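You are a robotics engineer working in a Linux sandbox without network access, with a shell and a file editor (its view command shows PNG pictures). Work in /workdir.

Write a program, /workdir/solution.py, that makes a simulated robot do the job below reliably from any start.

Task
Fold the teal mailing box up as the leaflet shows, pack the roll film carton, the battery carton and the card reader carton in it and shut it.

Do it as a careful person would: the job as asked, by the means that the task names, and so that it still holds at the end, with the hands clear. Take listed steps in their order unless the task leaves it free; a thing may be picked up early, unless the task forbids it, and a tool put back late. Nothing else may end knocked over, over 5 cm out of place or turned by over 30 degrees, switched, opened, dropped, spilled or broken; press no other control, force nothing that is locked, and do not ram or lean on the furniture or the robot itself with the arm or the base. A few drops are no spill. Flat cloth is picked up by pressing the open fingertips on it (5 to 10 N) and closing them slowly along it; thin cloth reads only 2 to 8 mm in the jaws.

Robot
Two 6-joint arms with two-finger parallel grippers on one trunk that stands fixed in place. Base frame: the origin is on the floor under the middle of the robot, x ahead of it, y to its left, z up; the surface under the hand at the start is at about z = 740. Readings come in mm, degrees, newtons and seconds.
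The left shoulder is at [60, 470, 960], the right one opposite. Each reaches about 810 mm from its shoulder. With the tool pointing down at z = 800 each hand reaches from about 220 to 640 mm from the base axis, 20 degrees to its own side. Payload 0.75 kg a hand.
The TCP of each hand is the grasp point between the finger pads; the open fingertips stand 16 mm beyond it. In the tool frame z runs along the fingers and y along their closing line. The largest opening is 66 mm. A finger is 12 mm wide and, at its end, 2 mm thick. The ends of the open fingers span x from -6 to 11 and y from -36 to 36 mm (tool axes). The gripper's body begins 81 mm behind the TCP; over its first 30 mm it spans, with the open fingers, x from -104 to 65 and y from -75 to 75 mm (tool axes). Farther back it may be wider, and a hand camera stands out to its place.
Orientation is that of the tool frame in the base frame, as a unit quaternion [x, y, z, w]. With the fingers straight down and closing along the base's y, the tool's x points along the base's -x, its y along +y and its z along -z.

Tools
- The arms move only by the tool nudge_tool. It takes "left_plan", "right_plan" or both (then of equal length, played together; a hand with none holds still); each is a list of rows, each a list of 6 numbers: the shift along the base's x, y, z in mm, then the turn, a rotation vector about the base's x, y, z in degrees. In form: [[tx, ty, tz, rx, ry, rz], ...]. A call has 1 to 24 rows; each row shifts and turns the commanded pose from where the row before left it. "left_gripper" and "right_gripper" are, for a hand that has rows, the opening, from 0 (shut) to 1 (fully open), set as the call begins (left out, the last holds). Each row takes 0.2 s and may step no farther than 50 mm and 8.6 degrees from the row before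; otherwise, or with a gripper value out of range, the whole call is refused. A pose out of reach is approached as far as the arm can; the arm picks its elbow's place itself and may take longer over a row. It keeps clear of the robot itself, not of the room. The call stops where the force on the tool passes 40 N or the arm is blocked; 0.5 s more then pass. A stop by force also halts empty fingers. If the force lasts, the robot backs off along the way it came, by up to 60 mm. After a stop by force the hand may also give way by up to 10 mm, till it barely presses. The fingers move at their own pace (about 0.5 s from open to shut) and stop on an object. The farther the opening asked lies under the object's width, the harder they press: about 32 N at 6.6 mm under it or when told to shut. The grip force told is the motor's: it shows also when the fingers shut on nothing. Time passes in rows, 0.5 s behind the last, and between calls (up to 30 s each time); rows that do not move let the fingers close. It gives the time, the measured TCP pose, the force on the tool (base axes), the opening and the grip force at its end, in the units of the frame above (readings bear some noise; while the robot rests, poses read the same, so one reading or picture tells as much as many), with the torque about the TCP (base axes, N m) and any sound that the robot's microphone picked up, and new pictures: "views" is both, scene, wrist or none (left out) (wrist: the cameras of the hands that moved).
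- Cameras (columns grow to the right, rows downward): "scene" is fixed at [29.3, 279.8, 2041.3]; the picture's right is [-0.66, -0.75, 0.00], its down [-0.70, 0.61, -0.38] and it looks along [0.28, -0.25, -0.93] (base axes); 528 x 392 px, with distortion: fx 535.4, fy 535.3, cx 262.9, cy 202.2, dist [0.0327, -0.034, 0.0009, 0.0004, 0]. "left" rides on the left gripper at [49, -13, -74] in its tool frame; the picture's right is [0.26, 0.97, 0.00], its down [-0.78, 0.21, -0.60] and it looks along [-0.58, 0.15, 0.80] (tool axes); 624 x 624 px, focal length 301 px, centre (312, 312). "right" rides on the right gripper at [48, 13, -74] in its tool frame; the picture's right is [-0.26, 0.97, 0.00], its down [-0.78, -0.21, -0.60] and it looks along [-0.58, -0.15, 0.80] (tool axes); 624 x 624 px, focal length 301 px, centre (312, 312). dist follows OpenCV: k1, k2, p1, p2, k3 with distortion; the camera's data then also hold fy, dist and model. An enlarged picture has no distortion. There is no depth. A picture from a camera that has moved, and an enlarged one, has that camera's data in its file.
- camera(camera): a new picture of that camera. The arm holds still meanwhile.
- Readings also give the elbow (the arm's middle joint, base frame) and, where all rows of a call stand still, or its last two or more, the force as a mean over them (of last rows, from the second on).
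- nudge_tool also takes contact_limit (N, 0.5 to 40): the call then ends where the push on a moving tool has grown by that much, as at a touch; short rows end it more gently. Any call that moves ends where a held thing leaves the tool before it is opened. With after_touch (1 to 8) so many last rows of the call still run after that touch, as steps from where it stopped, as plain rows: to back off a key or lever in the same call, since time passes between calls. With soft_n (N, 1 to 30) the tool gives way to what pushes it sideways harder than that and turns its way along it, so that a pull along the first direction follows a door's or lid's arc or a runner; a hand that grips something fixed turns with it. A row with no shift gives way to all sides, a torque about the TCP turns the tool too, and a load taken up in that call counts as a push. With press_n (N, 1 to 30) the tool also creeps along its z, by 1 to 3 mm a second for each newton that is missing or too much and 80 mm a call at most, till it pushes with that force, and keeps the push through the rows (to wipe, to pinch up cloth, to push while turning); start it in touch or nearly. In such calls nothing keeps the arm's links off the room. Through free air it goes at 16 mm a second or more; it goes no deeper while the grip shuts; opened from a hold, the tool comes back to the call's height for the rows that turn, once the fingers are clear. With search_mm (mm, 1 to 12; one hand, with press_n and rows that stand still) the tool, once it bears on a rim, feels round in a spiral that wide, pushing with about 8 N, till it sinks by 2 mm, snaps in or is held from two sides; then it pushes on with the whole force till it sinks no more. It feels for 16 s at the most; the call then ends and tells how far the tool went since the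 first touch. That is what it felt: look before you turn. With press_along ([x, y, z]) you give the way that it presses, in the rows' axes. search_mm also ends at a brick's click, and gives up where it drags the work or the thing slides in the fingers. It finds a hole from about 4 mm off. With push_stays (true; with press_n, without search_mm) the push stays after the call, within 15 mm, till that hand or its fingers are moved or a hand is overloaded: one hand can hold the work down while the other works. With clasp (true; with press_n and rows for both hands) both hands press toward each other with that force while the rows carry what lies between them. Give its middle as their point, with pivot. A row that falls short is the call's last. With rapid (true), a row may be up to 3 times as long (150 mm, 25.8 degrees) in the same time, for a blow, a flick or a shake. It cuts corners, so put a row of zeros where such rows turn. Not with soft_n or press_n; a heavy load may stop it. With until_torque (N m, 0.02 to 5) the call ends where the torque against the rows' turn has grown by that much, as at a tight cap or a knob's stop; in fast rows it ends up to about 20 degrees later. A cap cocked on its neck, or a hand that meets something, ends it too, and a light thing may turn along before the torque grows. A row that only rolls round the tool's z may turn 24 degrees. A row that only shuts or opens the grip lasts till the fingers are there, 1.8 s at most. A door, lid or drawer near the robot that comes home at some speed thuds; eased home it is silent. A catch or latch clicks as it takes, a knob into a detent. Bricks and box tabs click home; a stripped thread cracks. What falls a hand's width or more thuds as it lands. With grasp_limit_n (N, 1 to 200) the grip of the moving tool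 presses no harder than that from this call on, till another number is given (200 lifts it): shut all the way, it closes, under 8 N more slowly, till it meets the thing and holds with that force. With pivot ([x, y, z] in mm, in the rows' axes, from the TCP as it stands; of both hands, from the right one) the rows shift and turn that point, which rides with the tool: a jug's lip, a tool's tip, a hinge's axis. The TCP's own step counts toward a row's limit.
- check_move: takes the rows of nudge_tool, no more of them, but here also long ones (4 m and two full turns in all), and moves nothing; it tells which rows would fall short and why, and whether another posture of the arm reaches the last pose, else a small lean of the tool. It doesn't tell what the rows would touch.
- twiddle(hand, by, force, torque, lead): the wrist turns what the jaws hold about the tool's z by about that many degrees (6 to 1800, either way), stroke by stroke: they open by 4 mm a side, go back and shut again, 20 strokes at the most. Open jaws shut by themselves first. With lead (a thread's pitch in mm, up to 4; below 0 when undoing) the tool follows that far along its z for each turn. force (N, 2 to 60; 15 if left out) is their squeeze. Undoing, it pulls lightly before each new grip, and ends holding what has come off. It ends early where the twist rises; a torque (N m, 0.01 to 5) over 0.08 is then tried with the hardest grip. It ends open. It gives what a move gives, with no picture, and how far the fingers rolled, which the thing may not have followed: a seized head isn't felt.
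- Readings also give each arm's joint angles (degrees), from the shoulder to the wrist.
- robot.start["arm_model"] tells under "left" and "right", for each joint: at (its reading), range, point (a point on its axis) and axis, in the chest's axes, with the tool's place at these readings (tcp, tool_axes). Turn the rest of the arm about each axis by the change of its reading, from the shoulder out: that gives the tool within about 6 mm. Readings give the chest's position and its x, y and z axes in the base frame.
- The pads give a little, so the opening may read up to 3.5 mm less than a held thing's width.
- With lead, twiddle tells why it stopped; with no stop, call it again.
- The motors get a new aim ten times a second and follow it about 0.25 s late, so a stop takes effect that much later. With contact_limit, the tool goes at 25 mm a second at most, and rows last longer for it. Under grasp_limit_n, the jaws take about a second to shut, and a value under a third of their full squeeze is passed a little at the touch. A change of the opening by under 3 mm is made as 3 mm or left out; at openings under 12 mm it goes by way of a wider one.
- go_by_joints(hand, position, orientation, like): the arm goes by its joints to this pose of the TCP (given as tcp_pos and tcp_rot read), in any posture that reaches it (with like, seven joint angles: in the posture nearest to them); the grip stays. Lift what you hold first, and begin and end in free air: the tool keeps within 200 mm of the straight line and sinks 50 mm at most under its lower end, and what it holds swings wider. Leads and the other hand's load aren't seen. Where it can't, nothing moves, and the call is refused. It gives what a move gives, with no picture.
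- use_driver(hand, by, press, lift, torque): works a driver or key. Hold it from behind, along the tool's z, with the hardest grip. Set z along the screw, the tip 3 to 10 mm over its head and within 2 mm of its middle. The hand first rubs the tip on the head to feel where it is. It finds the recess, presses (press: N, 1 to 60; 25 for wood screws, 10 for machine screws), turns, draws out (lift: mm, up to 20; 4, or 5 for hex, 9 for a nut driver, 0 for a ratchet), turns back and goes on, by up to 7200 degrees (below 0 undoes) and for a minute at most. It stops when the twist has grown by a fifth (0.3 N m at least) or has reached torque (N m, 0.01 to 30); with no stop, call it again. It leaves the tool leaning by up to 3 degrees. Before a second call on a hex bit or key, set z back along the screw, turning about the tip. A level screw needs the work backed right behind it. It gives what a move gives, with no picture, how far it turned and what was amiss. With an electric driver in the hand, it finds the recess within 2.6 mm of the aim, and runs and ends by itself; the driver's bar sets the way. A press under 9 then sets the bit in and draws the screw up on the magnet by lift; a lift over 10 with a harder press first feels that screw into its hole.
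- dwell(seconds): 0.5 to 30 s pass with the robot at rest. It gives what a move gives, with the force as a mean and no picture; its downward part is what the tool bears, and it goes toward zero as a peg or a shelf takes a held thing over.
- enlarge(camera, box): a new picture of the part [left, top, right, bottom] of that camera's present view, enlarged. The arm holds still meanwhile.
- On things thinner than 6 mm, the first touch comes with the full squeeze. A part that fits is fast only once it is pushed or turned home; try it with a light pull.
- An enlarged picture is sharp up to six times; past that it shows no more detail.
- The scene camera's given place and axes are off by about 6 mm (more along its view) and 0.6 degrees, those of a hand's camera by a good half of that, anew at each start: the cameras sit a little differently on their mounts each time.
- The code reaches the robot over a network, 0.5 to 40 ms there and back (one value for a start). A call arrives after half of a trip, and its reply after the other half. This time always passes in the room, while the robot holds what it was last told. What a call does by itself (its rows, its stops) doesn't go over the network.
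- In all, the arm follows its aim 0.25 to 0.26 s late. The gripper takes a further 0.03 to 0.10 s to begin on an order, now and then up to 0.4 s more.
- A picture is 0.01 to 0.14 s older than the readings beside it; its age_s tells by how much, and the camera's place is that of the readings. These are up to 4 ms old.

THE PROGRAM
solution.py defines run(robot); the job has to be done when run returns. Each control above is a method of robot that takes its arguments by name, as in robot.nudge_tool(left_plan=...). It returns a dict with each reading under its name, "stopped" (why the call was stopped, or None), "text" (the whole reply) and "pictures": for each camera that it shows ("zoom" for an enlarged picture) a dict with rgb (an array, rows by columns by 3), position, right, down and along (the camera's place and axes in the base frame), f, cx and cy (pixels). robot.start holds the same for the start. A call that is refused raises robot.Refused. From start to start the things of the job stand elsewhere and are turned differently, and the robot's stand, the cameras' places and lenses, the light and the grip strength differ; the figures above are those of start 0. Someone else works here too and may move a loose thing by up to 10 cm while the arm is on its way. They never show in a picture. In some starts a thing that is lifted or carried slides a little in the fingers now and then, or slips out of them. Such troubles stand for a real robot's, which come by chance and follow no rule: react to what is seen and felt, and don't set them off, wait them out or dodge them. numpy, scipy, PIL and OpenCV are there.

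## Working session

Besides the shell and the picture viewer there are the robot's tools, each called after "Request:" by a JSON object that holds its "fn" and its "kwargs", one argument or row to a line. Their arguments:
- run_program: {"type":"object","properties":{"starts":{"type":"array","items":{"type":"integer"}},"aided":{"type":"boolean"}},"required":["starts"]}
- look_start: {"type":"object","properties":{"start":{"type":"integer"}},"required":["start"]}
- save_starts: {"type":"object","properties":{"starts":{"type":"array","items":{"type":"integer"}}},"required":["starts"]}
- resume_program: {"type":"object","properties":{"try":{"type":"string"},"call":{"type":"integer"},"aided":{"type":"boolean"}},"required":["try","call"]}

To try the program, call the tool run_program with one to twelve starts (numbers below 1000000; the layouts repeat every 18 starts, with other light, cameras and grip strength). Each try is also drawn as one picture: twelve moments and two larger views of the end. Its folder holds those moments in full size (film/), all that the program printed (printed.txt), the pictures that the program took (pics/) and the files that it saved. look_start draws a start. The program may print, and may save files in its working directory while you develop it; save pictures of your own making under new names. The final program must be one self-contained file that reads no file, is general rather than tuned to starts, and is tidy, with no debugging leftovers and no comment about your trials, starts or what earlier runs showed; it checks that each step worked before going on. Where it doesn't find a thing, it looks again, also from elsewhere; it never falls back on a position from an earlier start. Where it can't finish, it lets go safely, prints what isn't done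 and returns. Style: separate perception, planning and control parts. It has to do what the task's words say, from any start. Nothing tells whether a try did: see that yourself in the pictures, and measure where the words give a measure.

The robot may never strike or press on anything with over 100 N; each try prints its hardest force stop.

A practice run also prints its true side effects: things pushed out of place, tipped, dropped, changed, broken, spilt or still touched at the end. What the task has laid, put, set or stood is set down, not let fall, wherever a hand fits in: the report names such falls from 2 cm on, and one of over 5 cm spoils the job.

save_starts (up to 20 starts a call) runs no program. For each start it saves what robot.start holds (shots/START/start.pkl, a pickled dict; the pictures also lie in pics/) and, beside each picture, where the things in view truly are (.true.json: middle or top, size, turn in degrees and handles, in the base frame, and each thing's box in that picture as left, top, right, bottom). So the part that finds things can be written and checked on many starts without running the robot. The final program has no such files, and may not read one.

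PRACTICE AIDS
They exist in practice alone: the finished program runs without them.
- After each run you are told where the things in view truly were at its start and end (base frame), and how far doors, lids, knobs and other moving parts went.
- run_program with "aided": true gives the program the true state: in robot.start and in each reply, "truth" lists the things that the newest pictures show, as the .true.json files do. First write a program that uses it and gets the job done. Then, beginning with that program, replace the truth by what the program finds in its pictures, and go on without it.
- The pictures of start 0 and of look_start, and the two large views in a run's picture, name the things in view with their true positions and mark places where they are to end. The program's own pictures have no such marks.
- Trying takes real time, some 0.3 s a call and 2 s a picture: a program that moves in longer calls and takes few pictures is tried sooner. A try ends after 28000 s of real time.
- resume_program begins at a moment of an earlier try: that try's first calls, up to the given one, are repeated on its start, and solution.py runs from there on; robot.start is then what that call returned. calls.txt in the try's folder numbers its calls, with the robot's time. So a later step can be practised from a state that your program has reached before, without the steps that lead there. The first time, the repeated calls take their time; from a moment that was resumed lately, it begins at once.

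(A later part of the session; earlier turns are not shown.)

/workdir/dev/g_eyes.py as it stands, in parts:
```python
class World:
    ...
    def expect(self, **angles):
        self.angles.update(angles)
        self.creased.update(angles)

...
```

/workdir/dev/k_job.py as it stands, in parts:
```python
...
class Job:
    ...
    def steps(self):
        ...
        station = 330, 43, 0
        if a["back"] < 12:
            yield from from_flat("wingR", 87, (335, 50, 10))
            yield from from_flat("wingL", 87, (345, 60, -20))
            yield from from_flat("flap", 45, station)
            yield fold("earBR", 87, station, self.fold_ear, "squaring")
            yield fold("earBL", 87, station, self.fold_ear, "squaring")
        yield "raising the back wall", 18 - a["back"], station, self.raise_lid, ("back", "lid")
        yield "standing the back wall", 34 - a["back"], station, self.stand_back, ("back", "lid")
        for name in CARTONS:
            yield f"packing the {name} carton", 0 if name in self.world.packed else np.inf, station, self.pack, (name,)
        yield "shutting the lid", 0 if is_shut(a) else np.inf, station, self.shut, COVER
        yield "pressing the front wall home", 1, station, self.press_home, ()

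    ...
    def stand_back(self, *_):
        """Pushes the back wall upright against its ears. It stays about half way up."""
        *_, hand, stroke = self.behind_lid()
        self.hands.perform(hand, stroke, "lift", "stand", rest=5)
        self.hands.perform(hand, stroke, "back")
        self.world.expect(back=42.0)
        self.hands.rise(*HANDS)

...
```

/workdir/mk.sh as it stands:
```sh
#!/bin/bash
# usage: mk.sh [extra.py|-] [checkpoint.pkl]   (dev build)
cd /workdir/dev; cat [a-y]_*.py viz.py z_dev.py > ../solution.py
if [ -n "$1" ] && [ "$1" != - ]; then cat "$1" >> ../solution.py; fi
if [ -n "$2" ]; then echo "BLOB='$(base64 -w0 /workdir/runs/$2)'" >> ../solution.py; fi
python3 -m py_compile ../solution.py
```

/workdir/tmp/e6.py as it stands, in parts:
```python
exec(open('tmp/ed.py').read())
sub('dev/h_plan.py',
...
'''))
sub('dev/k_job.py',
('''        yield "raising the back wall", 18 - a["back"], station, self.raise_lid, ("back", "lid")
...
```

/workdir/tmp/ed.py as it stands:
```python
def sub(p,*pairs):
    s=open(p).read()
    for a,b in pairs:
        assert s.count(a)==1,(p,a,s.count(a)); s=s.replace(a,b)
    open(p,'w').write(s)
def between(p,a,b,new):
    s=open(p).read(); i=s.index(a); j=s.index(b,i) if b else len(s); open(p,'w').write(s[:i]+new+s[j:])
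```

```bash
cd /workdir && grep -v "hand fit\| pick \| put \| carton .* c[01]\.\|in hand\|  room" runs/080_start57/log.txt | cut -c1-220
```

```text
== #412 t=0 real=0 standing the back wall 1
  worth 8.9
  #415 press R[-2 -68 58] e[-2 0 0] F[-0 -1 14] o0.0 T 335 38 -5 back=24 front=90 inner=99 earBL=91 sideL=89 flap=49 earBR=93 wingR=91 sideR=89 top=81
  #417 lift+stand L[0 29 152] e[0 -1 0] F[-6 7 1] o0.0 T 335 38 -5/1 back=90 front=90 inner=98 wingL=91 sideL=89 lid=24 flap=50 earBR=93 wingR=91 sideR=89 top=81
  #418 back L[1 253 90] e[1 -2 3] F[7 -1 -5] o0.0 T 335 38 -5 front=90 inner=98 earBL=91 wingL=91 sideL=89 lid=8 flap=50 earBR=93 wingR=91 sideR=89 top=81
  #421 fit 0.86 as 0.03 box [335.9  39.1] -5.0 front=91 top=86 inner=94 back=38 lid=8 flap=51 sideL=87 wingL=90 earFL=90 earBL=94 sideR=90 wingR=91 earFR=90 earBR=95 | T 335 39 -5 back=38 wingL=91 lid=8 flap=50 wingR=91
== #421 t=970 real=33 packing the roll film carton 1
  #425  R[237 -321 95] e[-2 1 4] F[-13 -5 0] o51.9 T 335 39 -5 wingL=91 lid=8 flap=50
  #427  R[237 -322 59] e[-0 1 4] F[4 3 4] o51.9 T 335 39 -5 wingL=91 lid=8 flap=50 top=81
  #440 settle R[-3 37 20] e[1 -3 -1] F[-3 -8 1] o27.9 T 335 39 -5 back=38 front=90 inner=98 earBL=91 wingL=91 sideL=89 lid=8 earBR=93 wingR=91 sideR=89 top=81
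  #441 settle R[-4 43 26] e[0 3 5] F[2 5 -6] o27.9 T 335 39 -5 back=38 front=90 inner=98 earBL=91 wingL=91 sideL=89 lid=8 earBR=93 wingR=91 sideR=89 top=81
  #442 settle R[-5 38 20] e[-1 -3 -1] F[2 7 2] o27.9 T 335 39 -5 back=38 front=90 inner=98 earBL=91 wingL=91 sideL=89 lid=8 earBR=93 wingR=91 sideR=89 top=81
  #448 fit 0.86 as 0.03 box [336.1  39.3] -5.0 front=90 top=86 inner=94 back=38 lid=8 flap=51 sideL=87 wingL=90 earFL=90 earBL=94 sideR=90 wingR=91 earFR=90 earBR=95 | T 335 39 -5 back=38 wingL=91 lid=8 flap=50 wingR=91
== #448 t=1009 real=93 packing the battery carton 1
  #452  R[152 -310 95] e[-2 2 4] F[-6 -3 2] o65.7 T 335 39 -5 front=90 inner=98 flap=50 sideR=89 top=81
  #454  R[151 -308 61] e[-1 3 5] F[3 2 3] o65.7 T 335 39 -5 front=90 inner=98 flap=50 sideR=89 top=81
  #472 fit 0.86 as 0.03 box [336.1  39.3] -5.0 front=91 top=86 inner=94 back=38 lid=8 flap=51 sideL=87 wingL=90 earFL=90 earBL=93 sideR=90 wingR=91 earFR=90 earBR=95 | T 335 39 -5 back=38 wingL=91 lid=8 flap=50 wingR=91
== #472 t=1044 real=144 packing the card reader carton 1
  #476  R[66 -313 93] e[-2 2 2] F[-6 -5 2] o61.8 T 335 39 -5 front=90 inner=98 wingL=91 lid=8 flap=50 sideR=89 top=81
  #478  R[66 -312 59] e[-1 3 4] F[2 2 4] o61.8 T 335 39 -5 front=90 inner=98 wingL=91 lid=8 flap=50 sideR=89 top=81
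  #492 settle R[31 -23 14] e[1 -2 -1] F[1 2 1] o37.2 T 335 39 -5 back=38 front=90 inner=98 earBL=91 wingL=91 sideL=89 lid=8 earBR=93 wingR=91 sideR=89 top=81
  #498 fit 0.86 as 0.03 box [336.2  39.3] -5.0 front=90 top=86 inner=94 back=38 lid=8 flap=52 sideL=87 wingL=90 earFL=90 earBL=93 sideR=90 wingR=91 earFR=90 earBR=95 | T 335 39 -5 back=38 wingL=91 lid=8 flap=50 wingR=91
== #498 t=1082 real=201 shutting the lid 1
  worth 9.4
  #501 press R[-3 -65 58] e[-4 3 1] F[2 -0 17] o0.0 T 335 39 -5 back=38 front=90 inner=98 earBL=91 wingL=91 sideL=89 lid=8 earBR=93 wingR=91 sideR=89 top=81
  #503 lift+fold L[-1 -1 131] e[-1 1 0] F[-7 7 3] o0.0 T 335 39 -5 back=90 front=90 inner=98 wingL=91 sideL=89 lid=44 flap=50 earBR=93 wingR=91 sideR=89 top=81
  #504 take R[-0 -101 175] e[-1 2 3] F[-1 0 -6] o0.0 T 335 37 -5 back=90 front=90 inner=99 earBL=91 wingL=91 sideL=89 lid=44 flap=50 earBR=93 wingR=91 top=81
  #505 take R[-2 -39 146] e[-2 3 4] F[1 1 5] o49.8 T 335 36 -6 back=90 front=90 inner=99 earBL=91 wingL=91 sideL=89 lid=52 flap=66 earBR=93 wingR=91 top=81
  #506 prop+brace L[-1 76 49] e[-1 -3 5] F[-3 3 -4] o0.0 T 335 36 -6 back=90 front=90 inner=99 earBL=91 wingL=91 sideL=89 lid=52 flap=67 earBR=93 wingR=91 top=80
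  #507 fold R[-1 -28 90] e[-1 2 3] F[5 10 0] o50.4 T 335 36 -5 back=90 front=90 inner=99 earBL=91 wingL=91 lid=67 flap=119 earBR=93 wingR=91 sideR=89 top=80
  #508 tuck R[-1 -35 67] e[-1 1 2] F[-6 -19 5] o51.0 T 335 36 -5 back=89 front=90 inner=99 earBL=91 wingL=91 lid=80 flap=109 earBR=93 wingR=91 sideR=89 top=80
  #509 shut R[-3 -48 58] e[-3 0 -0] F[-5 -9 5] o64.2 T 333 28 -6 back=90 front=90 inner=99 earBL=91 wingL=91 lid=89 flap=91 earBR=92 wingR=91 sideR=89 top=80
  #510 ease R[-1 -42 84] e[-2 2 3] F[-0 -1 -5] o63.9 T 333 28 -6 back=88 front=90 inner=99 earBL=90 wingL=91 lid=90 flap=89 earBR=90 wingR=91 sideR=89 top=80
  #511 ease L[0 102 66] e[0 -2 1] F[6 -5 -5] o0.0 T 333 28 -6 back=88 front=90 inner=99 earBL=90 wingL=91 lid=90 flap=89 earBR=90 wingR=91 sideR=89 top=80
  #515 fit 0.89 as 0.05 box [334.8  28.2] -5.6 front=90 top=86 inner=94 back=86 lid=92 flap=90 sideL=88 wingL=90 earFL=90 earBL=93 sideR=91 wingR=90 earFR=90 earBR=95 | T 333 28 -6 back=88 earBL=90
== #515 t=1126 real=267 pressing the front wall home 1
  worth 15.5
  worth 15.5
  #517 astray 0.18
  #518 press L[-22 -64 57] e[-2 2 -3] F[-1 4 17] o0.0 T 333 29 -6 back=88 front=90 inner=98 earBL=89 wingL=91 sideL=89 lid=91 flap=87 wingR=91 sideR=89 top=82
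  #519 press_harder L[-23 -64 56] e[-3 2 -4] F[5 -6 23] o0.0 T 333 29 -6 back=88 front=90 inner=95 earBL=90 wingL=91 sideL=89 lid=92 flap=87 wingR=91 sideR=89 top=86
  #520 press_harder L[-23 -64 56] e[-3 2 -4] F[-2 2 28] o0.0 T 333 29 -6 back=88 front=90 inner=92 earBL=90 wingL=91 sideL=89 lid=92 flap=87 wingR=91 sideR=89 top=89
  #521 lean_on L[-24 -64 56] e[-4 2 -4] F[-5 9 28] o0.0 T 333 29 -6 back=88 front=90 inner=92 earBL=89 wingL=91 sideL=89 lid=92 flap=87 wingR=91 sideR=89 top=89
  #524 fit 0.88 as 0.04 box [334.6  29.2] -5.9 front=90 top=86 inner=94 back=86 lid=93 flap=90 sideL=88 wingL=90 earFL=90 earBL=93 sideR=91 wingR=90 earFR=90 earBR=95 | T 333 29 -6 back=88 earBL=89
PRINT The box is folded, packed and shut.
end real s 294 t 1142.9 {'standing the back wall': 1, 'packing the roll film carton': 1, 'packing the battery carton': 1, 'packing the card reader carton': 1, 'shutting the lid': 1, 'pressing the front wall home': 1}
```

```bash
cd /workdir && for f in runs/07[057]_start*/log.txt; do grep -B1 "== .*packing the roll film carton 1" $f | head -1 | grep -o "back=[0-9]*" | tr '\n' ' '; echo -n "| "; done; echo; for f in runs/07[057]_start*/log.txt; do sed -n '/== .*shutting the lid 1/,$p' $f | grep " fold R" | head -1 | grep -o "flap=[0-9]*" | tr '\n' ' '; done; echo
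python3 - <<'E'
exec(open('tmp/ed.py').read())
sub('dev/k_job.py',('34 - a["back"]','32 - a["back"]'),('expect(back=42.0)','expect(back=38.0, lid=8.0)'))
E
./mk.sh - && timeout 500 python3 dry.py 1 | cut -c1-700
```

```text
back=25 back=24 | back=19 | back=18 | back=22 | back=22 | back=23 back=23 | back=23 back=24 | back=19 | back=25 | back=24 back=24 | back=24 | back=24 back=24 | back=21 back=24 | back=22 | back=24 | back=22 | back=22 | back=24 back=24 | back=22 | back=22 back=23 | back=22 back=24 | back=23 | 
flap=108 flap=110 flap=101 flap=109 flap=108 flap=111 flap=115 flap=115 flap=103 flap=114 flap=111 flap=112 flap=115 flap=110 flap=107 flap=104 flap=111 flap=112 flap=106 flap=107 flap=114 flap=112 
The box is folded, packed and shut.
1 calls 397 sim s 917 real 76 |155.] |wall 16.0 |wall 10.1 |155.] |wall 14.7 |wall -2.4 1.0 |ear -10.0 9.4 |ear 6.1 |172.] |ear 7.3 |ear 11.0 |wall 10.7 |110.] |wall 12.2 |wall 6.3 |wall 7.7 |50.]) 9.6 14.0 |wing 14.7 |wing 11.0 |60.]) 9.6 16.0 |wing 15.2 |wing 9.2 |43.]) 10.2 16.0 |flap 16.0 |flap 12.3 |ear 3.5 |ear -1.1 |wall 10.4 |wall 9.6 |carto |carto |carto |lid 9.6 |home 15.5 15.5
```

Request:
{"fn": "run_program", "kwargs": {
  "starts": [60,61,62,63,64,65,66,67,68,69,70,71],
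  "aided": true
}}

```text
start 60: the program ran to its end; ended at 1238 s after 565 calls; force stops 0; side effects: none; picture: runs/081_start60/film.png
truly, at the start (base frame, mm): teal mailing box middle [329.0, 103.0, 741.0], turned -32.0 degrees; roll film carton middle [537.0, -226.0, 762.0], turned 85.0 degrees; teal mailing box inside top [330.0, 105.0, 743.0], turned -32.0 degrees; battery carton middle [453.0, -209.0, 759.0], turned 76.0 degrees; card reader carton middle [368.0, -201.0, 758.0], turned 84.0 degrees; teal mailing box front wall middle [277.0, 20.0, 741.0], turned to -0.0 degrees (shut 90.0, open 0.0); teal mailing box wall top middle [261.0, -5.0, 741.0], turned to -0.0 degrees (shut 90.0, open 0.0); mail order work board middle [453.0, -212.0, 744.0], turned 81.0 degrees; white plug middle [450.0, -330.0, 745.0], turned -90.0 degrees; teal mailing box inner wall middle [246.0, -30.0, 741.0], turned to 0.0 degrees (shut 90.0, open 0.0); teal mailing box left front ear middle [182.0, 81.0, 741.0], turned to -0.0 degrees (shut 90.0, open 0.0); green plug middle [447.0, -364.0, 746.0], turned -90.0 degrees; teal mailing box left side middle [234.0, 164.0, 741.0], turned to -0.0 degrees (shut 90.0, open 0.0); teal mailing box right front ear middle [373.0, -39.0, 741.0], turned to -0.0 degrees (shut 90.0, open 0.0); teal mailing box right side middle [425.0, 43.0, 741.0], turned to -0.0 degrees (shut 90.0, open 0.0); yellow plug middle [439.0, -401.0, 747.0], turned -90.0 degrees
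truly, at the end (base frame, mm): teal mailing box middle [339.0, 32.0, 741.0], turned -6.0 degrees; teal mailing box inside top [340.0, 34.0, 743.0], turned -6.0 degrees; blue plug middle [450.0, 610.0, 746.0], turned -90.0 degrees; yellow plug middle [439.0, -401.0, 747.0], turned -90.0 degrees; green plug middle [447.0, -364.0, 746.0], turned -90.0 degrees; white plug middle [450.0, -330.0, 745.0], turned -90.0 degrees; mail order work board middle [453.0, -212.0, 744.0], turned 81.0 degrees; blue lead middle [620.0, 610.0, 743.0]; yellow lead middle [620.0, -400.0, 743.0]; red lead middle [620.0, 650.0, 743.0]; green lead middle [620.0, -365.0, 743.0]; white lead middle [620.0, -330.0, 743.0]
truly, parts that move: teal mailing box front wall turns from 90 (shut) to 0 (open) degrees: -0 at the start, -0.5 to 91 on the way, 89.5 at the end; teal mailing box wall top turns from 90 (shut) to 0 (open) degrees: -0 at the start, -0 to 89.9 on the way, 89.6 at the end; teal mailing box inner wall turns from 90 (shut) to 0 (open) degrees: 0 at the start, -0.4 to 122.4 on the way, 90.9 at the end; teal mailing box left front ear turns from 90 (shut) to 0 (open) degrees: -0 at the start, -13.2 to 141.4 on the way, 89.6 at the end; teal mailing box left side turns from 90 (shut) to 0 (open) degrees: -0 at the start, -0 to 141.9 on the way, 89.4 at the end; teal mailing box right front ear turns from 90 (shut) to 0 (open) degrees: -0 at the start, -10.9 to 144 on the way, 89.6 at the end; teal mailing box right side turns from 90 (shut) to 0 (open) degrees: -0 at the start, -0 to 140.6 on the way, 89.4 at the end; teal mailing box left lid wing turns from 90 (shut) to 0 (open) degrees: 0 at the start, 0 to 172 on the way, 90.9 at the end
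While lifting the right side wall: the edge has slipped out of the fingers
The box is folded, packed and shut.

start 61: the program ran to its end; ended at 1471 s after 672 calls; force stops 3, the hardest at 40 N; side effects: none; picture: runs/081_start61/film.png
truly, at the start (base frame, mm): teal mailing box middle [304.0, 108.0, 741.0], turned -18.0 degrees; roll film carton middle [335.0, -228.0, 762.0], turned -100.0 degrees; teal mailing box inside top [304.0, 110.0, 743.0], turned -18.0 degrees; battery carton middle [417.0, -251.0, 759.0], turned -109.0 degrees; card reader carton middle [501.0, -266.0, 758.0], turned -101.0 degrees; mail order work board middle [418.0, -248.0, 744.0], turned -104.0 degrees; white plug middle [450.0, -380.0, 745.0], turned -90.0 degrees; teal mailing box right side middle [411.0, 74.0, 741.0], turned to -0.0 degrees (shut 90.0, open 0.0); teal mailing box back wall middle [334.0, 202.0, 741.0], turned to -0.0 degrees (shut 90.0, open 0.0); green plug middle [447.0, -414.0, 746.0], turned -90.0 degrees; teal mailing box front wall middle [274.0, 15.0, 741.0], turned to -0.0 degrees (shut 90.0, open 0.0); teal mailing box right front ear middle [381.0, -19.0, 741.0], turned to -0.0 degrees (shut 90.0, open 0.0); teal mailing box inner wall middle [255.0, -42.0, 741.0], turned to -0.0 degrees (shut 90.0, open 0.0); teal mailing box right back ear middle [441.0, 167.0, 741.0], turned to 0.0 degrees (shut 90.0, open 0.0); teal mailing box wall top middle [264.0, -14.0, 741.0], turned to -0.0 degrees (shut 90.0, open 0.0); teal mailing box left side middle [196.0, 143.0, 741.0], turned to -0.0 degrees (shut 90.0, open 0.0)
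truly, at the end (base frame, mm): teal mailing box middle [331.0, 40.0, 741.0], turned 1.0 degrees; teal mailing box inside top [331.0, 42.0, 743.0], turned 1.0 degrees; blue plug middle [449.0, 560.0, 746.0], turned -90.0 degrees; red plug middle [449.0, 600.0, 746.0], turned -90.0 degrees; yellow plug middle [439.0, -451.0, 747.0], turned -90.0 degrees; green plug middle [447.0, -414.0, 746.0], turned -90.0 degrees; white plug middle [450.0, -380.0, 745.0], turned -90.0 degrees; mail order work board middle [418.0, -248.0, 744.0], turned -104.0 degrees; yellow lead middle [620.0, -450.0, 743.0]; blue lead middle [620.0, 560.0, 743.0]; red lead middle [620.0, 600.0, 743.0]; green lead middle [620.0, -415.0, 743.0]; white lead middle [620.0, -380.0, 743.0]
truly, parts that move: teal mailing box right side turns from 90 (shut) to 0 (open) degrees: -0 at the start, -0 to 140.3 on the way, 89.4 at the end; teal mailing box back wall turns from 90 (shut) to 0 (open) degrees: -0 at the start, -1.4 to 90.5 on the way, 88.9 at the end; teal mailing box front wall turns from 90 (shut) to 0 (open) degrees: -0 at the start, -0.2 to 90.9 on the way, 89.5 at the end; teal mailing box right front ear turns from 90 (shut) to 0 (open) degrees: -0 at the start, -10.2 to 146.5 on the way, 89.6 at the end; teal mailing box inner wall turns from 90 (shut) to 0 (open) degrees: -0 at the start, -0.1 to 122.8 on the way, 91.2 at the end; teal mailing box right back ear turns from 90 (shut) to 0 (open) degrees: 0 at the start, -10.1 to 172 on the way, 94 at the end; teal mailing box wall top turns from 90 (shut) to 0 (open) degrees: -0 at the start, -1.9 to 90.2 on the way, 89.3 at the end; teal mailing box left side turns from 90 (shut) to 0 (open) degrees: -0 at the start, -0 to 141.1 on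 the way, 89.3 at the end
While lifting the right side wall: the edge has slipped out of the fingers
While lifting the right side wall: a move was cut short: stopped in row 14 (left hand): the force on the tool passed its limit at 40 N (the readings are from after the stop); the commanded pose is now the measured one
While lifting the inner wall: the edge has slipped out of the fingers
While lifting the lid flap: the edge has slipped out of the fingers
While squaring the right back ear: a move was cut short: stopped in row 15 (right hand): the force on the tool passed its limit at 40 N (the readings are from after the stop); the commanded pose is now the measured one
While squaring the right back ear: a move was cut short: stopped in row 13 (right hand): the force on the tool passed its limit at 40 N (the readings are from after the stop); the commanded pose is now the measured one
The box is folded, packed and shut.

start 62: the program ran to its end; ended at 1266 s after 582 calls; force stops 1, the hardest at 40 N; side effects: none; picture: runs/081_start62/film.png
truly, at the start (base frame, mm): teal mailing box middle [382.0, 172.0, 741.0], turned -18.0 degrees; roll film carton middle [508.0, -153.0, 762.0], turned 81.0 degrees; teal mailing box inside top [383.0, 174.0, 743.0], turned -18.0 degrees; battery carton middle [425.0, -132.0, 759.0], turned 72.0 degrees; card reader carton middle [341.0, -118.0, 758.0], turned 80.0 degrees; mail order work board middle [425.0, -135.0, 744.0], turned 77.0 degrees; white plug middle [500.0, -280.0, 745.0], turned -90.0 degrees; green plug middle [497.0, -314.0, 746.0], turned -90.0 degrees; yellow plug middle [489.0, -351.0, 747.0], turned -90.0 degrees; teal mailing box left front ear middle [245.0, 114.0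, 741.0], turned to -0.0 degrees (shut 90.0, open 0.0); teal mailing box inner wall middle [333.0, 22.0, 741.0], turned to -0.0 degrees (shut 90.0, open 0.0); teal mailing box front wall middle [352.0, 79.0, 741.0], turned to -0.0 degrees (shut 90.0, open 0.0); teal mailing box wall top middle [342.0, 50.0, 741.0], turned to -0.0 degrees (shut 90.0, open 0.0); teal mailing box left side middle [275.0, 207.0, 741.0], turned to -0.0 degrees (shut 90.0, open 0.0); teal mailing box right front ear middle [459.0, 44.0, 741.0], turned to -0.0 degrees (shut 90.0, open 0.0); teal mailing box left back ear middle [305.0, 300.0, 741.0], turned to 0.0 degrees (shut 90.0, open 0.0)
truly, at the end (base frame, mm): teal mailing box middle [338.0, 29.0, 741.0], turned -6.0 degrees; yellow plug middle [489.0, -351.0, 747.0], turned -90.0 degrees; green plug middle [497.0, -314.0, 746.0], turned -90.0 degrees; blue plug middle [499.0, 660.0, 746.0], turned -90.0 degrees; white plug middle [500.0, -280.0, 745.0], turned -90.0 degrees; red plug middle [499.0, 700.0, 746.0], turned -90.0 degrees; teal mailing box left back ear middle [288.0, 102.0, 768.0], turned to 89.5 degrees (shut 90.0, open 0.0); mail order work board middle [425.0, -137.0, 744.0], turned 79.0 degrees; teal mailing box back wall middle [346.0, 101.0, 768.0], turned to 87.7 degrees (shut 90.0, open 0.0)
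truly, parts that move: teal mailing box left front ear turns from 90 (shut) to 0 (open) degrees: -0 at the start, -11 to 142.5 on the way, 89.6 at the end; teal mailing box inner wall turns from 90 (shut) to 0 (open) degrees: -0 at the start, -0 to 122.1 on the way, 91.8 at the end; teal mailing box front wall turns from 90 (shut) to 0 (open) degrees: -0 at the start, -0.5 to 90.9 on the way, 89.5 at the end; teal mailing box wall top turns from 90 (shut) to 0 (open) degrees: -0 at the start, -0 to 90.6 on the way, 88.7 at the end; teal mailing box left side turns from 90 (shut) to 0 (open) degrees: -0 at the start, -0 to 140.8 on the way, 89.4 at the end; teal mailing box right front ear turns from 90 (shut) to 0 (open) degrees: -0 at the start, -8.9 to 143.7 on the way, 89.6 at the end; teal mailing box left back ear turns from 90 (shut) to 0 (open) degrees: 0 at the start, -10.9 to 172 on the way, 89.5 at the end; teal mailing box left lid wing turns from 90 (shut) to 0 (open) degrees: 0 at the start, 0 to 172 on the way, 91 at the end
While lifting the right side wall: the edge has slipped out of the fingers
While lifting the left wing: a move was cut short: stopped in row 7 (left hand): the force on the tool passed its limit at 40 N (the readings are from after the stop); the commanded pose is now the measured one
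The box is folded, packed and shut.

start 63: the program ran to its end; ended at 1297 s after 578 calls; force stops 0; side effects: none; picture: runs/081_start63/film.png
truly, at the start (base frame, mm): teal mailing box middle [394.0, 89.0, 741.0], turned -24.0 degrees; roll film carton middle [463.0, -272.0, 762.0], turned 89.0 degrees; teal mailing box inside top [394.0, 90.0, 743.0], turned -24.0 degrees; battery carton middle [379.0, -262.0, 759.0], turned 80.0 degrees; card reader carton middle [293.0, -259.0, 758.0], turned 88.0 degrees; mail order work board middle [378.0, -265.0, 744.0], turned 85.0 degrees; teal mailing box inner wall middle [330.0, -55.0, 741.0], turned to -0.0 degrees (shut 90.0, open 0.0); white plug middle [500.0, -380.0, 745.0], turned -90.0 degrees; teal mailing box wall top middle [342.0, -28.0, 741.0], turned to -0.0 degrees (shut 90.0, open 0.0); teal mailing box right front ear middle [457.0, -46.0, 741.0], turned to -0.0 degrees (shut 90.0, open 0.0); green plug middle [497.0, -414.0, 746.0], turned -90.0 degrees; teal mailing box left front ear middle [251.0, 46.0, 741.0], turned to -0.0 degrees (shut 90.0, open 0.0); teal mailing box front wall middle [354.0, -1.0, 741.0], turned to -0.0 degrees (shut 90.0, open 0.0); teal mailing box left side middle [290.0, 135.0, 741.0], turned to -0.0 degrees (shut 90.0, open 0.0); yellow plug middle [489.0, -451.0, 747.0], turned -90.0 degrees; teal mailing box left back ear middle [330.0, 224.0, 741.0], turned to 0.0 degrees (shut 90.0, open 0.0)
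truly, at the end (base frame, mm): teal mailing box middle [327.0, 36.0, 741.0], turned 0.0 degrees; yellow plug middle [489.0, -451.0, 747.0], turned -90.0 degrees; green plug middle [497.0, -414.0, 746.0], turned -90.0 degrees; white plug middle [500.0, -380.0, 745.0], turned -90.0 degrees; mail order work board middle [378.0, -265.0, 744.0], turned 85.0 degrees; yellow lead middle [670.0, -450.0, 743.0]; green lead middle [670.0, -415.0, 743.0]
truly, parts that move: teal mailing box inner wall turns from 90 (shut) to 0 (open) degrees: -0 at the start, -0 to 121.8 on the way, 90.9 at the end; teal mailing box wall top turns from 90 (shut) to 0 (open) degrees: -0 at the start, -0.2 to 89.6 on the way, 89.6 at the end; teal mailing box right front ear turns from 90 (shut) to 0 (open) degrees: -0 at the start, -8.8 to 146.6 on the way, 89.6 at the end; teal mailing box left front ear turns from 90 (shut) to 0 (open) degrees: -0 at the start, -12.2 to 144.8 on the way, 89.6 at the end; teal mailing box front wall turns from 90 (shut) to 0 (open) degrees: -0 at the start, -0.2 to 91.1 on the way, 89.5 at the end; teal mailing box left side turns from 90 (shut) to 0 (open) degrees: -0 at the start, -0 to 141.4 on the way, 89.4 at the end; teal mailing box left back ear turns from 90 (shut) to 0 (open) degrees: 0 at the start, -12.2 to 172 on the way, 89.6 at the end; teal mailing box left lid wing turns from 90 (shut) to 0 (open) degrees: 0 at the start, 0 to 172 on the way, 91.1 at the end
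While lifting the right side wall: the edge has slipped out of the fingers
The box is folded, packed and shut.

start 64: the program ran to its end; ended at 1163 s after 533 calls; force stops 0; side effects: none; picture: runs/081_start64/film.png
truly, at the start (base frame, mm): teal mailing box middle [398.0, 139.0, 741.0], turned 28.0 degrees; roll film carton middle [391.0, -219.0, 762.0], turned -65.0 degrees; teal mailing box inside top [397.0, 140.0, 743.0], turned 28.0 degrees; battery carton middle [471.0, -191.0, 759.0], turned -74.0 degrees; card reader carton middle [549.0, -156.0, 758.0], turned -66.0 degrees; teal mailing box left side middle [298.0, 85.0, 741.0], turned to -0.0 degrees (shut 90.0, open 0.0); teal mailing box left front ear middle [344.0, -1.0, 741.0], turned to -0.0 degrees (shut 90.0, open 0.0); teal mailing box front wall middle [444.0, 52.0, 741.0], turned to -0.0 degrees (shut 90.0, open 0.0); teal mailing box wall top middle [458.0, 26.0, 741.0], turned to -0.0 degrees (shut 90.0, open 0.0); teal mailing box left back ear middle [252.0, 171.0, 741.0], turned to 0.0 degrees (shut 90.0, open 0.0); teal mailing box back wall middle [351.0, 225.0, 741.0], turned to -0.0 degrees (shut 90.0, open 0.0); teal mailing box inner wall middle [472.0, 0.0, 741.0], turned to -0.0 degrees (shut 90.0, open 0.0); teal mailing box right side middle [497.0, 192.0, 741.0], turned to -0.0 degrees (shut 90.0, open 0.0); teal mailing box right front ear middle [543.0, 107.0, 741.0], turned to -0.0 degrees (shut 90.0, open 0.0); teal mailing box left lid wing middle [216.0, 262.0, 741.0], turned to 0.0 degrees (shut 90.0, open 0.0); teal mailing box right back ear middle [451.0, 278.0, 741.0], turned to 0.0 degrees (shut 90.0, open 0.0)
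truly, at the end (base frame, mm): teal mailing box middle [334.0, 31.0, 741.0], turned -6.0 degrees; teal mailing box inside top [334.0, 33.0, 743.0], turned -6.0 degrees; yellow plug middle [539.0, -401.0, 747.0], turned -90.0 degrees; green plug middle [547.0, -364.0, 746.0], turned -90.0 degrees; blue plug middle [550.0, 610.0, 746.0], turned -90.0 degrees; white plug middle [550.0, -330.0, 745.0], turned -90.0 degrees; red plug middle [550.0, 650.0, 746.0], turned -90.0 degrees; mail order work board middle [470.0, -188.0, 744.0], turned -69.0 degrees; teal mailing box left back ear middle [285.0, 106.0, 768.0], turned to 89.5 degrees (shut 90.0, open 0.0); teal mailing box back wall middle [342.0, 104.0, 768.0], turned to 87.6 degrees (shut 90.0, open 0.0)
truly, parts that move: teal mailing box left side turns from 90 (shut) to 0 (open) degrees: -0 at the start, -0 to 142.5 on the way, 89.4 at the end; teal mailing box left front ear turns from 90 (shut) to 0 (open) degrees: -0 at the start, -14.5 to 143.1 on the way, 89.6 at the end; teal mailing box front wall turns from 90 (shut) to 0 (open) degrees: -0 at the start, -0.2 to 91.1 on the way, 89.5 at the end; teal mailing box wall top turns from 90 (shut) to 0 (open) degrees: -0 at the start, -0 to 90.8 on the way, 90.8 at the end; teal mailing box left back ear turns from 90 (shut) to 0 (open) degrees: 0 at the start, -14.5 to 172 on the way, 89.5 at the end; teal mailing box back wall turns from 90 (shut) to 0 (open) degrees: -0 at the start, -1.6 to 90.6 on the way, 87.6 at the end; teal mailing box inner wall turns from 90 (shut) to 0 (open) degrees: -0 at the start, -0.2 to 121.8 on the way, 89.6 at the end; teal mailing box right side turns from 90 (shut) to 0 (open) degrees: -0 at the start, -0 to 140.1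 on the way, 89.4 at the end
While lifting the right side wall: the edge has slipped out of the fingers
The box is folded, packed and shut.

start 65: the program ran to its end; ended at 1243 s after 564 calls; force stops 0; side effects: none; picture: runs/081_start65/film.png
truly, at the start (base frame, mm): teal mailing box middle [389.0, 128.0, 741.0], turned 2.0 degrees; roll film carton middle [577.0, -126.0, 762.0], turned 112.0 degrees; teal mailing box inside top [389.0, 130.0, 743.0], turned 2.0 degrees; battery carton middle [495.0, -150.0, 759.0], turned 103.0 degrees; card reader carton middle [416.0, -181.0, 758.0], turned 111.0 degrees; teal mailing box back wall middle [386.0, 226.0, 741.0], turned to -0.0 degrees (shut 90.0, open 0.0); teal mailing box left back ear middle [273.0, 222.0, 741.0], turned to 0.0 degrees (shut 90.0, open 0.0); teal mailing box left side middle [276.0, 125.0, 741.0], turned to -0.0 degrees (shut 90.0, open 0.0); teal mailing box lid middle [383.0, 319.0, 741.0], turned to 0.0 degrees (shut 90.0, open 0.0); teal mailing box right back ear middle [499.0, 229.0, 741.0], turned to 0.0 degrees (shut 90.0, open 0.0); teal mailing box right side middle [502.0, 132.0, 741.0], turned to -0.0 degrees (shut 90.0, open 0.0); mail order work board middle [496.0, -153.0, 744.0], turned 108.0 degrees; teal mailing box left lid wing middle [281.0, 319.0, 741.0], turned to 0.0 degrees (shut 90.0, open 0.0); teal mailing box front wall middle [392.0, 30.0, 741.0], turned to -0.0 degrees (shut 90.0, open 0.0); teal mailing box right lid wing middle [485.0, 326.0, 741.0], turned to 0.0 degrees (shut 90.0, open 0.0); teal mailing box inner wall middle [394.0, -29.0, 741.0], turned to -0.0 degrees (shut 90.0, open 0.0)
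truly, at the end (base frame, mm): teal mailing box middle [333.0, 32.0, 741.0], turned -1.0 degrees; teal mailing box inside top [333.0, 34.0, 743.0], turned -1.0 degrees; blue plug middle [549.0, 660.0, 746.0], turned -90.0 degrees; red plug middle [549.0, 700.0, 746.0], turned -90.0 degrees; yellow plug middle [539.0, -351.0, 747.0], turned -90.0 degrees; green plug middle [547.0, -314.0, 746.0], turned -90.0 degrees; white plug middle [550.0, -280.0, 745.0], turned -90.0 degrees
truly, parts that move: teal mailing box back wall turns from 90 (shut) to 0 (open) degrees: -0 at the start, -1.3 to 90.5 on the way, 89 at the end; teal mailing box left back ear turns from 90 (shut) to 0 (open) degrees: 0 at the start, -14.2 to 172 on the way, 89.8 at the end; teal mailing box left side turns from 90 (shut) to 0 (open) degrees: -0 at the start, -0 to 142.4 on the way, 89.3 at the end; teal mailing box lid turns from 90 (shut) to 0 (open) degrees: 0 at the start, -0.2 to 91.7 on the way, 91.7 at the end; teal mailing box right back ear turns from 90 (shut) to 0 (open) degrees: 0 at the start, -9.9 to 172 on the way, 92 at the end; teal mailing box right side turns from 90 (shut) to 0 (open) degrees: -0 at the start, -0 to 140.1 on the way, 89.3 at the end; teal mailing box left lid wing turns from 90 (shut) to 0 (open) degrees: 0 at the start, 0 to 172 on the way, 90.8 at the end; teal mailing box front wall turns from 90 (shut) to 0 (open) degrees: -0 at the start, -0.2 to 90.9 on the way, 89.5 at the end
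While lifting the right side wall: the edge has slipped out of the fingers
While lifting the right wing: the edge has slipped out of the fingers
The box is folded, packed and shut.

start 66: the program ran to its end; ended at 1366 s after 642 calls; force stops 0; side effects: none; picture: runs/081_start66/film.png
truly, at the start (base frame, mm): teal mailing box middle [437.0, 149.0, 741.0], turned -8.0 degrees; roll film carton middle [417.0, -311.0, 762.0], turned 4.0 degrees; teal mailing box inside top [437.0, 151.0, 743.0], turned -8.0 degrees; battery carton middle [420.0, -226.0, 759.0], turned -5.0 degrees; card reader carton middle [415.0, -141.0, 758.0], turned 3.0 degrees; mail order work board middle [417.0, -226.0, 744.0], turned 0.0 degrees; white plug middle [550.0, -280.0, 745.0], turned -90.0 degrees; green plug middle [547.0, -314.0, 746.0], turned -90.0 degrees; yellow plug middle [539.0, -351.0, 747.0], turned -90.0 degrees; teal mailing box left front ear middle [311.0, 68.0, 741.0], turned to -0.0 degrees (shut 90.0, open 0.0); teal mailing box left side middle [324.0, 165.0, 741.0], turned to -0.0 degrees (shut 90.0, open 0.0); teal mailing box inner wall middle [415.0, -7.0, 741.0], turned to -0.0 degrees (shut 90.0, open 0.0); teal mailing box front wall middle [423.0, 52.0, 741.0], turned to -0.0 degrees (shut 90.0, open 0.0); teal mailing box wall top middle [419.0, 22.0, 741.0], turned to -0.0 degrees (shut 90.0, open 0.0); teal mailing box left back ear middle [338.0, 262.0, 741.0], turned to 0.0 degrees (shut 90.0, open 0.0); teal mailing box back wall middle [450.0, 247.0, 741.0], turned to -0.0 degrees (shut 90.0, open 0.0)
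truly, at the end (base frame, mm): teal mailing box middle [337.0, 34.0, 741.0], turned -1.0 degrees; yellow plug middle [539.0, -351.0, 747.0], turned -90.0 degrees; mail order work board middle [417.0, -226.0, 744.0], turned 0.0 degrees; blue plug middle [550.0, 660.0, 746.0], turned -90.0 degrees; green plug middle [547.0, -314.0, 746.0], turned -90.0 degrees; white plug middle [550.0, -280.0, 745.0], turned -90.0 degrees; red plug middle [550.0, 700.0, 746.0], turned -90.0 degrees; teal mailing box back wall middle [338.0, 107.0, 768.0], turned to 87.6 degrees (shut 90.0, open 0.0); teal mailing box left back ear middle [280.0, 103.0, 768.0], turned to 89.4 degrees (shut 90.0, open 0.0)
truly, parts that move: teal mailing box left front ear turns from 90 (shut) to 0 (open) degrees: -0 at the start, -11.6 to 141.8 on the way, 89.6 at the end; teal mailing box left side turns from 90 (shut) to 0 (open) degrees: -0 at the start, -0 to 141.1 on the way, 89.3 at the end; teal mailing box inner wall turns from 90 (shut) to 0 (open) degrees: -0 at the start, -0 to 121 on the way, 90.2 at the end; teal mailing box front wall turns from 90 (shut) to 0 (open) degrees: -0 at the start, -0.2 to 91.3 on the way, 89.5 at the end; teal mailing box wall top turns from 90 (shut) to 0 (open) degrees: -0 at the start, -0.3 to 90.3 on the way, 90.2 at the end; teal mailing box left back ear turns from 90 (shut) to 0 (open) degrees: 0 at the start, -11.6 to 172 on the way, 89.4 at the end; teal mailing box back wall turns from 90 (shut) to 0 (open) degrees: -0 at the start, -1.9 to 90.5 on the way, 87.6 at the end; teal mailing box left lid wing turns from 90 (shut) to 0 (open) degrees: 0 at the start, 0 to 172 on the way, 91.1 at the end
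While lifting the left side wall: the edge has slipped out of the fingers
While lifting the right wing: the edge has slipped out of the fingers
While lifting the left wing: the edge has slipped out of the fingers
While packing the roll film carton: a move was cut short: stopped in row 10 (right hand): the held thing left the tool; the commanded pose is now the measured one
The box is folded, packed and shut.

start 67: the program ran to its end; ended at 1207 s after 547 calls; force stops 1, the hardest at 40 N; side effects: none; picture: runs/081_start67/film.png
truly, at the start (base frame, mm): teal mailing box middle [341.0, 126.0, 741.0], turned -11.0 degrees; roll film carton middle [502.0, -159.0, 762.0], turned 93.0 degrees; teal mailing box inside top [341.0, 128.0, 743.0], turned -11.0 degrees; battery carton middle [417.0, -155.0, 759.0], turned 84.0 degrees; card reader carton middle [332.0, -159.0, 758.0], turned 92.0 degrees; mail order work board middle [417.0, -158.0, 744.0], turned 89.0 degrees; teal mailing box inner wall middle [312.0, -29.0, 741.0], turned to -0.0 degrees (shut 90.0, open 0.0); teal mailing box wall top middle [317.0, 0.0, 741.0], turned to -0.0 degrees (shut 90.0, open 0.0); teal mailing box front wall middle [323.0, 29.0, 741.0], turned to -0.0 degrees (shut 90.0, open 0.0); teal mailing box right front ear middle [434.0, 10.0, 741.0], turned to -0.0 degrees (shut 90.0, open 0.0); teal mailing box left front ear middle [212.0, 51.0, 741.0], turned to -0.0 degrees (shut 90.0, open 0.0); teal mailing box back wall middle [359.0, 223.0, 741.0], turned to -0.0 degrees (shut 90.0, open 0.0); teal mailing box left side middle [230.0, 147.0, 741.0], turned to -0.0 degrees (shut 90.0, open 0.0); teal mailing box right side middle [452.0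, 105.0, 741.0], turned to -0.0 degrees (shut 90.0, open 0.0); teal mailing box left back ear middle [248.0, 243.0, 741.0], turned to 0.0 degrees (shut 90.0, open 0.0); teal mailing box right back ear middle [470.0, 201.0, 741.0], turned to 0.0 degrees (shut 90.0, open 0.0)
truly, at the end (base frame, mm): teal mailing box middle [333.0, 20.0, 741.0], turned -6.0 degrees; teal mailing box inside top [333.0, 22.0, 743.0], turned -6.0 degrees; blue plug middle [450.0, 660.0, 746.0], turned -90.0 degrees; red plug middle [450.0, 700.0, 746.0], turned -90.0 degrees; yellow plug middle [439.0, -351.0, 747.0], turned -90.0 degrees; green plug middle [447.0, -314.0, 746.0], turned -90.0 degrees; white plug middle [450.0, -280.0, 745.0], turned -90.0 degrees; blue lead middle [620.0, 660.0, 743.0]; red lead middle [620.0, 700.0, 743.0]; mail order work board middle [418.0, -158.0, 744.0], turned 89.0 degrees; yellow lead middle [620.0, -350.0, 743.0]; green lead middle [620.0, -315.0, 743.0]
truly, parts that move: teal mailing box inner wall turns from 90 (shut) to 0 (open) degrees: -0 at the start, -0.1 to 121.6 on the way, 91.3 at the end; teal mailing box wall top turns from 90 (shut) to 0 (open) degrees: -0 at the start, -0 to 91.1 on the way, 89.2 at the end; teal mailing box front wall turns from 90 (shut) to 0 (open) degrees: -0 at the start, -0.2 to 93.3 on the way, 89.5 at the end; teal mailing box right front ear turns from 90 (shut) to 0 (open) degrees: -0 at the start, -7.4 to 146.2 on the way, 89.6 at the end; teal mailing box left front ear turns from 90 (shut) to 0 (open) degrees: -0 at the start, -15.3 to 144.2 on the way, 89.6 at the end; teal mailing box back wall turns from 90 (shut) to 0 (open) degrees: -0 at the start, -1.3 to 90.5 on the way, 88.5 at the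 end; teal mailing box left side turns from 90 (shut) to 0 (open) degrees: -0 at the start, -0 to 142.8 on the way, 89.2 at the end; teal mailing box right side turns from 90 (shut) to 0 (open) degrees: -0 at the start, -0 to 139 on the way, 89.2 at the end
While lifting the right side wall: the edge has slipped out of the fingers
While lifting the left side wall: a move was cut short: stopped in row 18 (left hand): the force on the tool passed its limit at 40 N (the readings are from after the stop); the commanded pose is now the measured one
The box is folded, packed and shut.

start 68: the program ran to its end; ended at 1381 s after 622 calls; force stops 0; side effects: none; picture: runs/081_start68/film.png
truly, at the start (base frame, mm): teal mailing box middle [398.0, 127.0, 741.0], turned 25.0 degrees; roll film carton middle [542.0, -146.0, 762.0], turned 103.0 degrees; teal mailing box inside top [397.0, 129.0, 743.0], turned 25.0 degrees; battery carton middle [457.0, -157.0, 759.0], turned 94.0 degrees; card reader carton middle [374.0, -175.0, 758.0], turned 102.0 degrees; teal mailing box left side middle [295.0, 79.0, 741.0], turned to -0.0 degrees (shut 90.0, open 0.0); teal mailing box left back ear middle [254.0, 168.0, 741.0], turned to 0.0 degrees (shut 90.0, open 0.0); teal mailing box left front ear middle [336.0, -9.0, 741.0], turned to -0.0 degrees (shut 90.0, open 0.0); teal mailing box back wall middle [356.0, 216.0, 741.0], turned to -0.0 degrees (shut 90.0, open 0.0); teal mailing box left lid wing middle [223.0, 260.0, 741.0], turned to 0.0 degrees (shut 90.0, open 0.0); teal mailing box front wall middle [439.0, 38.0, 741.0], turned to -0.0 degrees (shut 90.0, open 0.0); teal mailing box wall top middle [452.0, 11.0, 741.0], turned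 to -0.0 degrees (shut 90.0, open 0.0); teal mailing box lid middle [317.0, 301.0, 741.0], turned to -0.0 degrees (shut 90.0, open 0.0); mail order work board middle [458.0, -160.0, 744.0], turned 99.0 degrees; teal mailing box inner wall middle [464.0, -16.0, 741.0], turned to -0.0 degrees (shut 90.0, open 0.0); teal mailing box right side middle [500.0, 175.0, 741.0], turned to -0.0 degrees (shut 90.0, open 0.0)
truly, at the end (base frame, mm): teal mailing box middle [341.0, 30.0, 741.0], turned -6.0 degrees; teal mailing box inside top [341.0, 32.0, 743.0], turned -6.0 degrees; blue plug middle [550.0, 660.0, 746.0], turned -90.0 degrees; red plug middle [550.0, 700.0, 746.0], turned -90.0 degrees; yellow plug middle [539.0, -351.0, 747.0], turned -90.0 degrees; green plug middle [547.0, -314.0, 746.0], turned -90.0 degrees; white plug middle [550.0, -280.0, 745.0], turned -90.0 degrees; mail order work board middle [458.0, -160.0, 744.0], turned 99.0 degrees
truly, parts that move: teal mailing box left side turns from 90 (shut) to 0 (open) degrees: -0 at the start, -0.1 to 142.4 on the way, 89.1 at the end; teal mailing box left back ear turns from 90 (shut) to 0 (open) degrees: 0 at the start, -14.3 to 172 on the way, 90.1 at the end; teal mailing box left front ear turns from 90 (shut) to 0 (open) degrees: -0 at the start, -14.4 to 143.8 on the way, 89.6 at the end; teal mailing box back wall turns from 90 (shut) to 0 (open) degrees: -0 at the start, -1.5 to 90.5 on the way, 87.4 at the end; teal mailing box left lid wing turns from 90 (shut) to 0 (open) degrees: 0 at the start, 0 to 172 on the way, 91.7 at the end; teal mailing box front wall turns from 90 (shut) to 0 (open) degrees: -0 at the start, -0.2 to 92.4 on the way, 89.5 at the end; teal mailing box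 wall top turns from 90 (shut) to 0 (open) degrees: -0 at the start, -0.1 to 89.3 on the way, 86.5 at the end; teal mailing box lid turns from 90 (shut) to 0 (open) degrees: -0 at the start, -0.1 to 89.1 on the way, 88.8 at the end
While lifting the right side wall: the edge has slipped out of the fingers
While lifting the left side wall: the edge has slipped out of the fingers
While lifting the right wing: the edge has slipped out of the fingers
While lifting the left wing: the edge has slipped out of the fingers
The box is folded, packed and shut.

start 69: the program ran to its end; ended at 1479 s after 676 calls; force stops 2, the hardest at 40 N; side effects: none; picture: runs/081_start69/film.png
truly, at the start (base frame, mm): teal mailing box middle [346.0, 163.0, 741.0], turned -180.0 degrees; roll film carton middle [329.0, -221.0, 762.0], turned -79.0 degrees; teal mailing box inside top [346.0, 161.0, 743.0], turned -180.0 degrees; battery carton middle [414.0, -214.0, 759.0], turned -88.0 degrees; card reader carton middle [498.0, -199.0, 758.0], turned -80.0 degrees; mail order work board middle [413.0, -211.0, 744.0], turned -83.0 degrees; teal mailing box lid flap middle [348.0, -117.0, 741.0], turned to 0.0 degrees (shut 90.0, open 0.0); teal mailing box back wall middle [346.0, 64.0, 741.0], turned to -0.0 degrees (shut 90.0, open 0.0); teal mailing box right side middle [232.0, 162.0, 741.0], turned to -0.0 degrees (shut 90.0, open 0.0); teal mailing box lid middle [347.0, -29.0, 741.0], turned to 0.0 degrees (shut 90.0, open 0.0); teal mailing box right back ear middle [233.0, 64.0, 741.0], turned to 0.0 degrees (shut 90.0, open 0.0); teal mailing box left side middle [459.0, 163.0, 741.0], turned to -0.0 degrees (shut 90.0, open 0.0); teal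 mailing box front wall middle [345.0, 261.0, 741.0], turned to -0.0 degrees (shut 90.0, open 0.0); white plug middle [500.0, -330.0, 745.0], turned -90.0 degrees; teal mailing box left lid wing middle [449.0, -31.0, 741.0], turned to 0.0 degrees (shut 90.0, open 0.0); teal mailing box left back ear middle [459.0, 66.0, 741.0], turned to 0.0 degrees (shut 90.0, open 0.0)
truly, at the end (base frame, mm): teal mailing box middle [338.0, 19.0, 741.0], turned -5.0 degrees; teal mailing box inside top [338.0, 21.0, 743.0], turned -5.0 degrees; blue plug middle [500.0, 610.0, 746.0], turned -90.0 degrees; red plug middle [500.0, 650.0, 746.0], turned -90.0 degrees; yellow plug middle [489.0, -401.0, 747.0], turned -90.0 degrees; green plug middle [497.0, -364.0, 746.0], turned -90.0 degrees; white plug middle [500.0, -330.0, 745.0], turned -90.0 degrees; mail order work board middle [414.0, -211.0, 744.0], turned -83.0 degrees; blue lead middle [670.0, 610.0, 743.0]; red lead middle [670.0, 650.0, 743.0]
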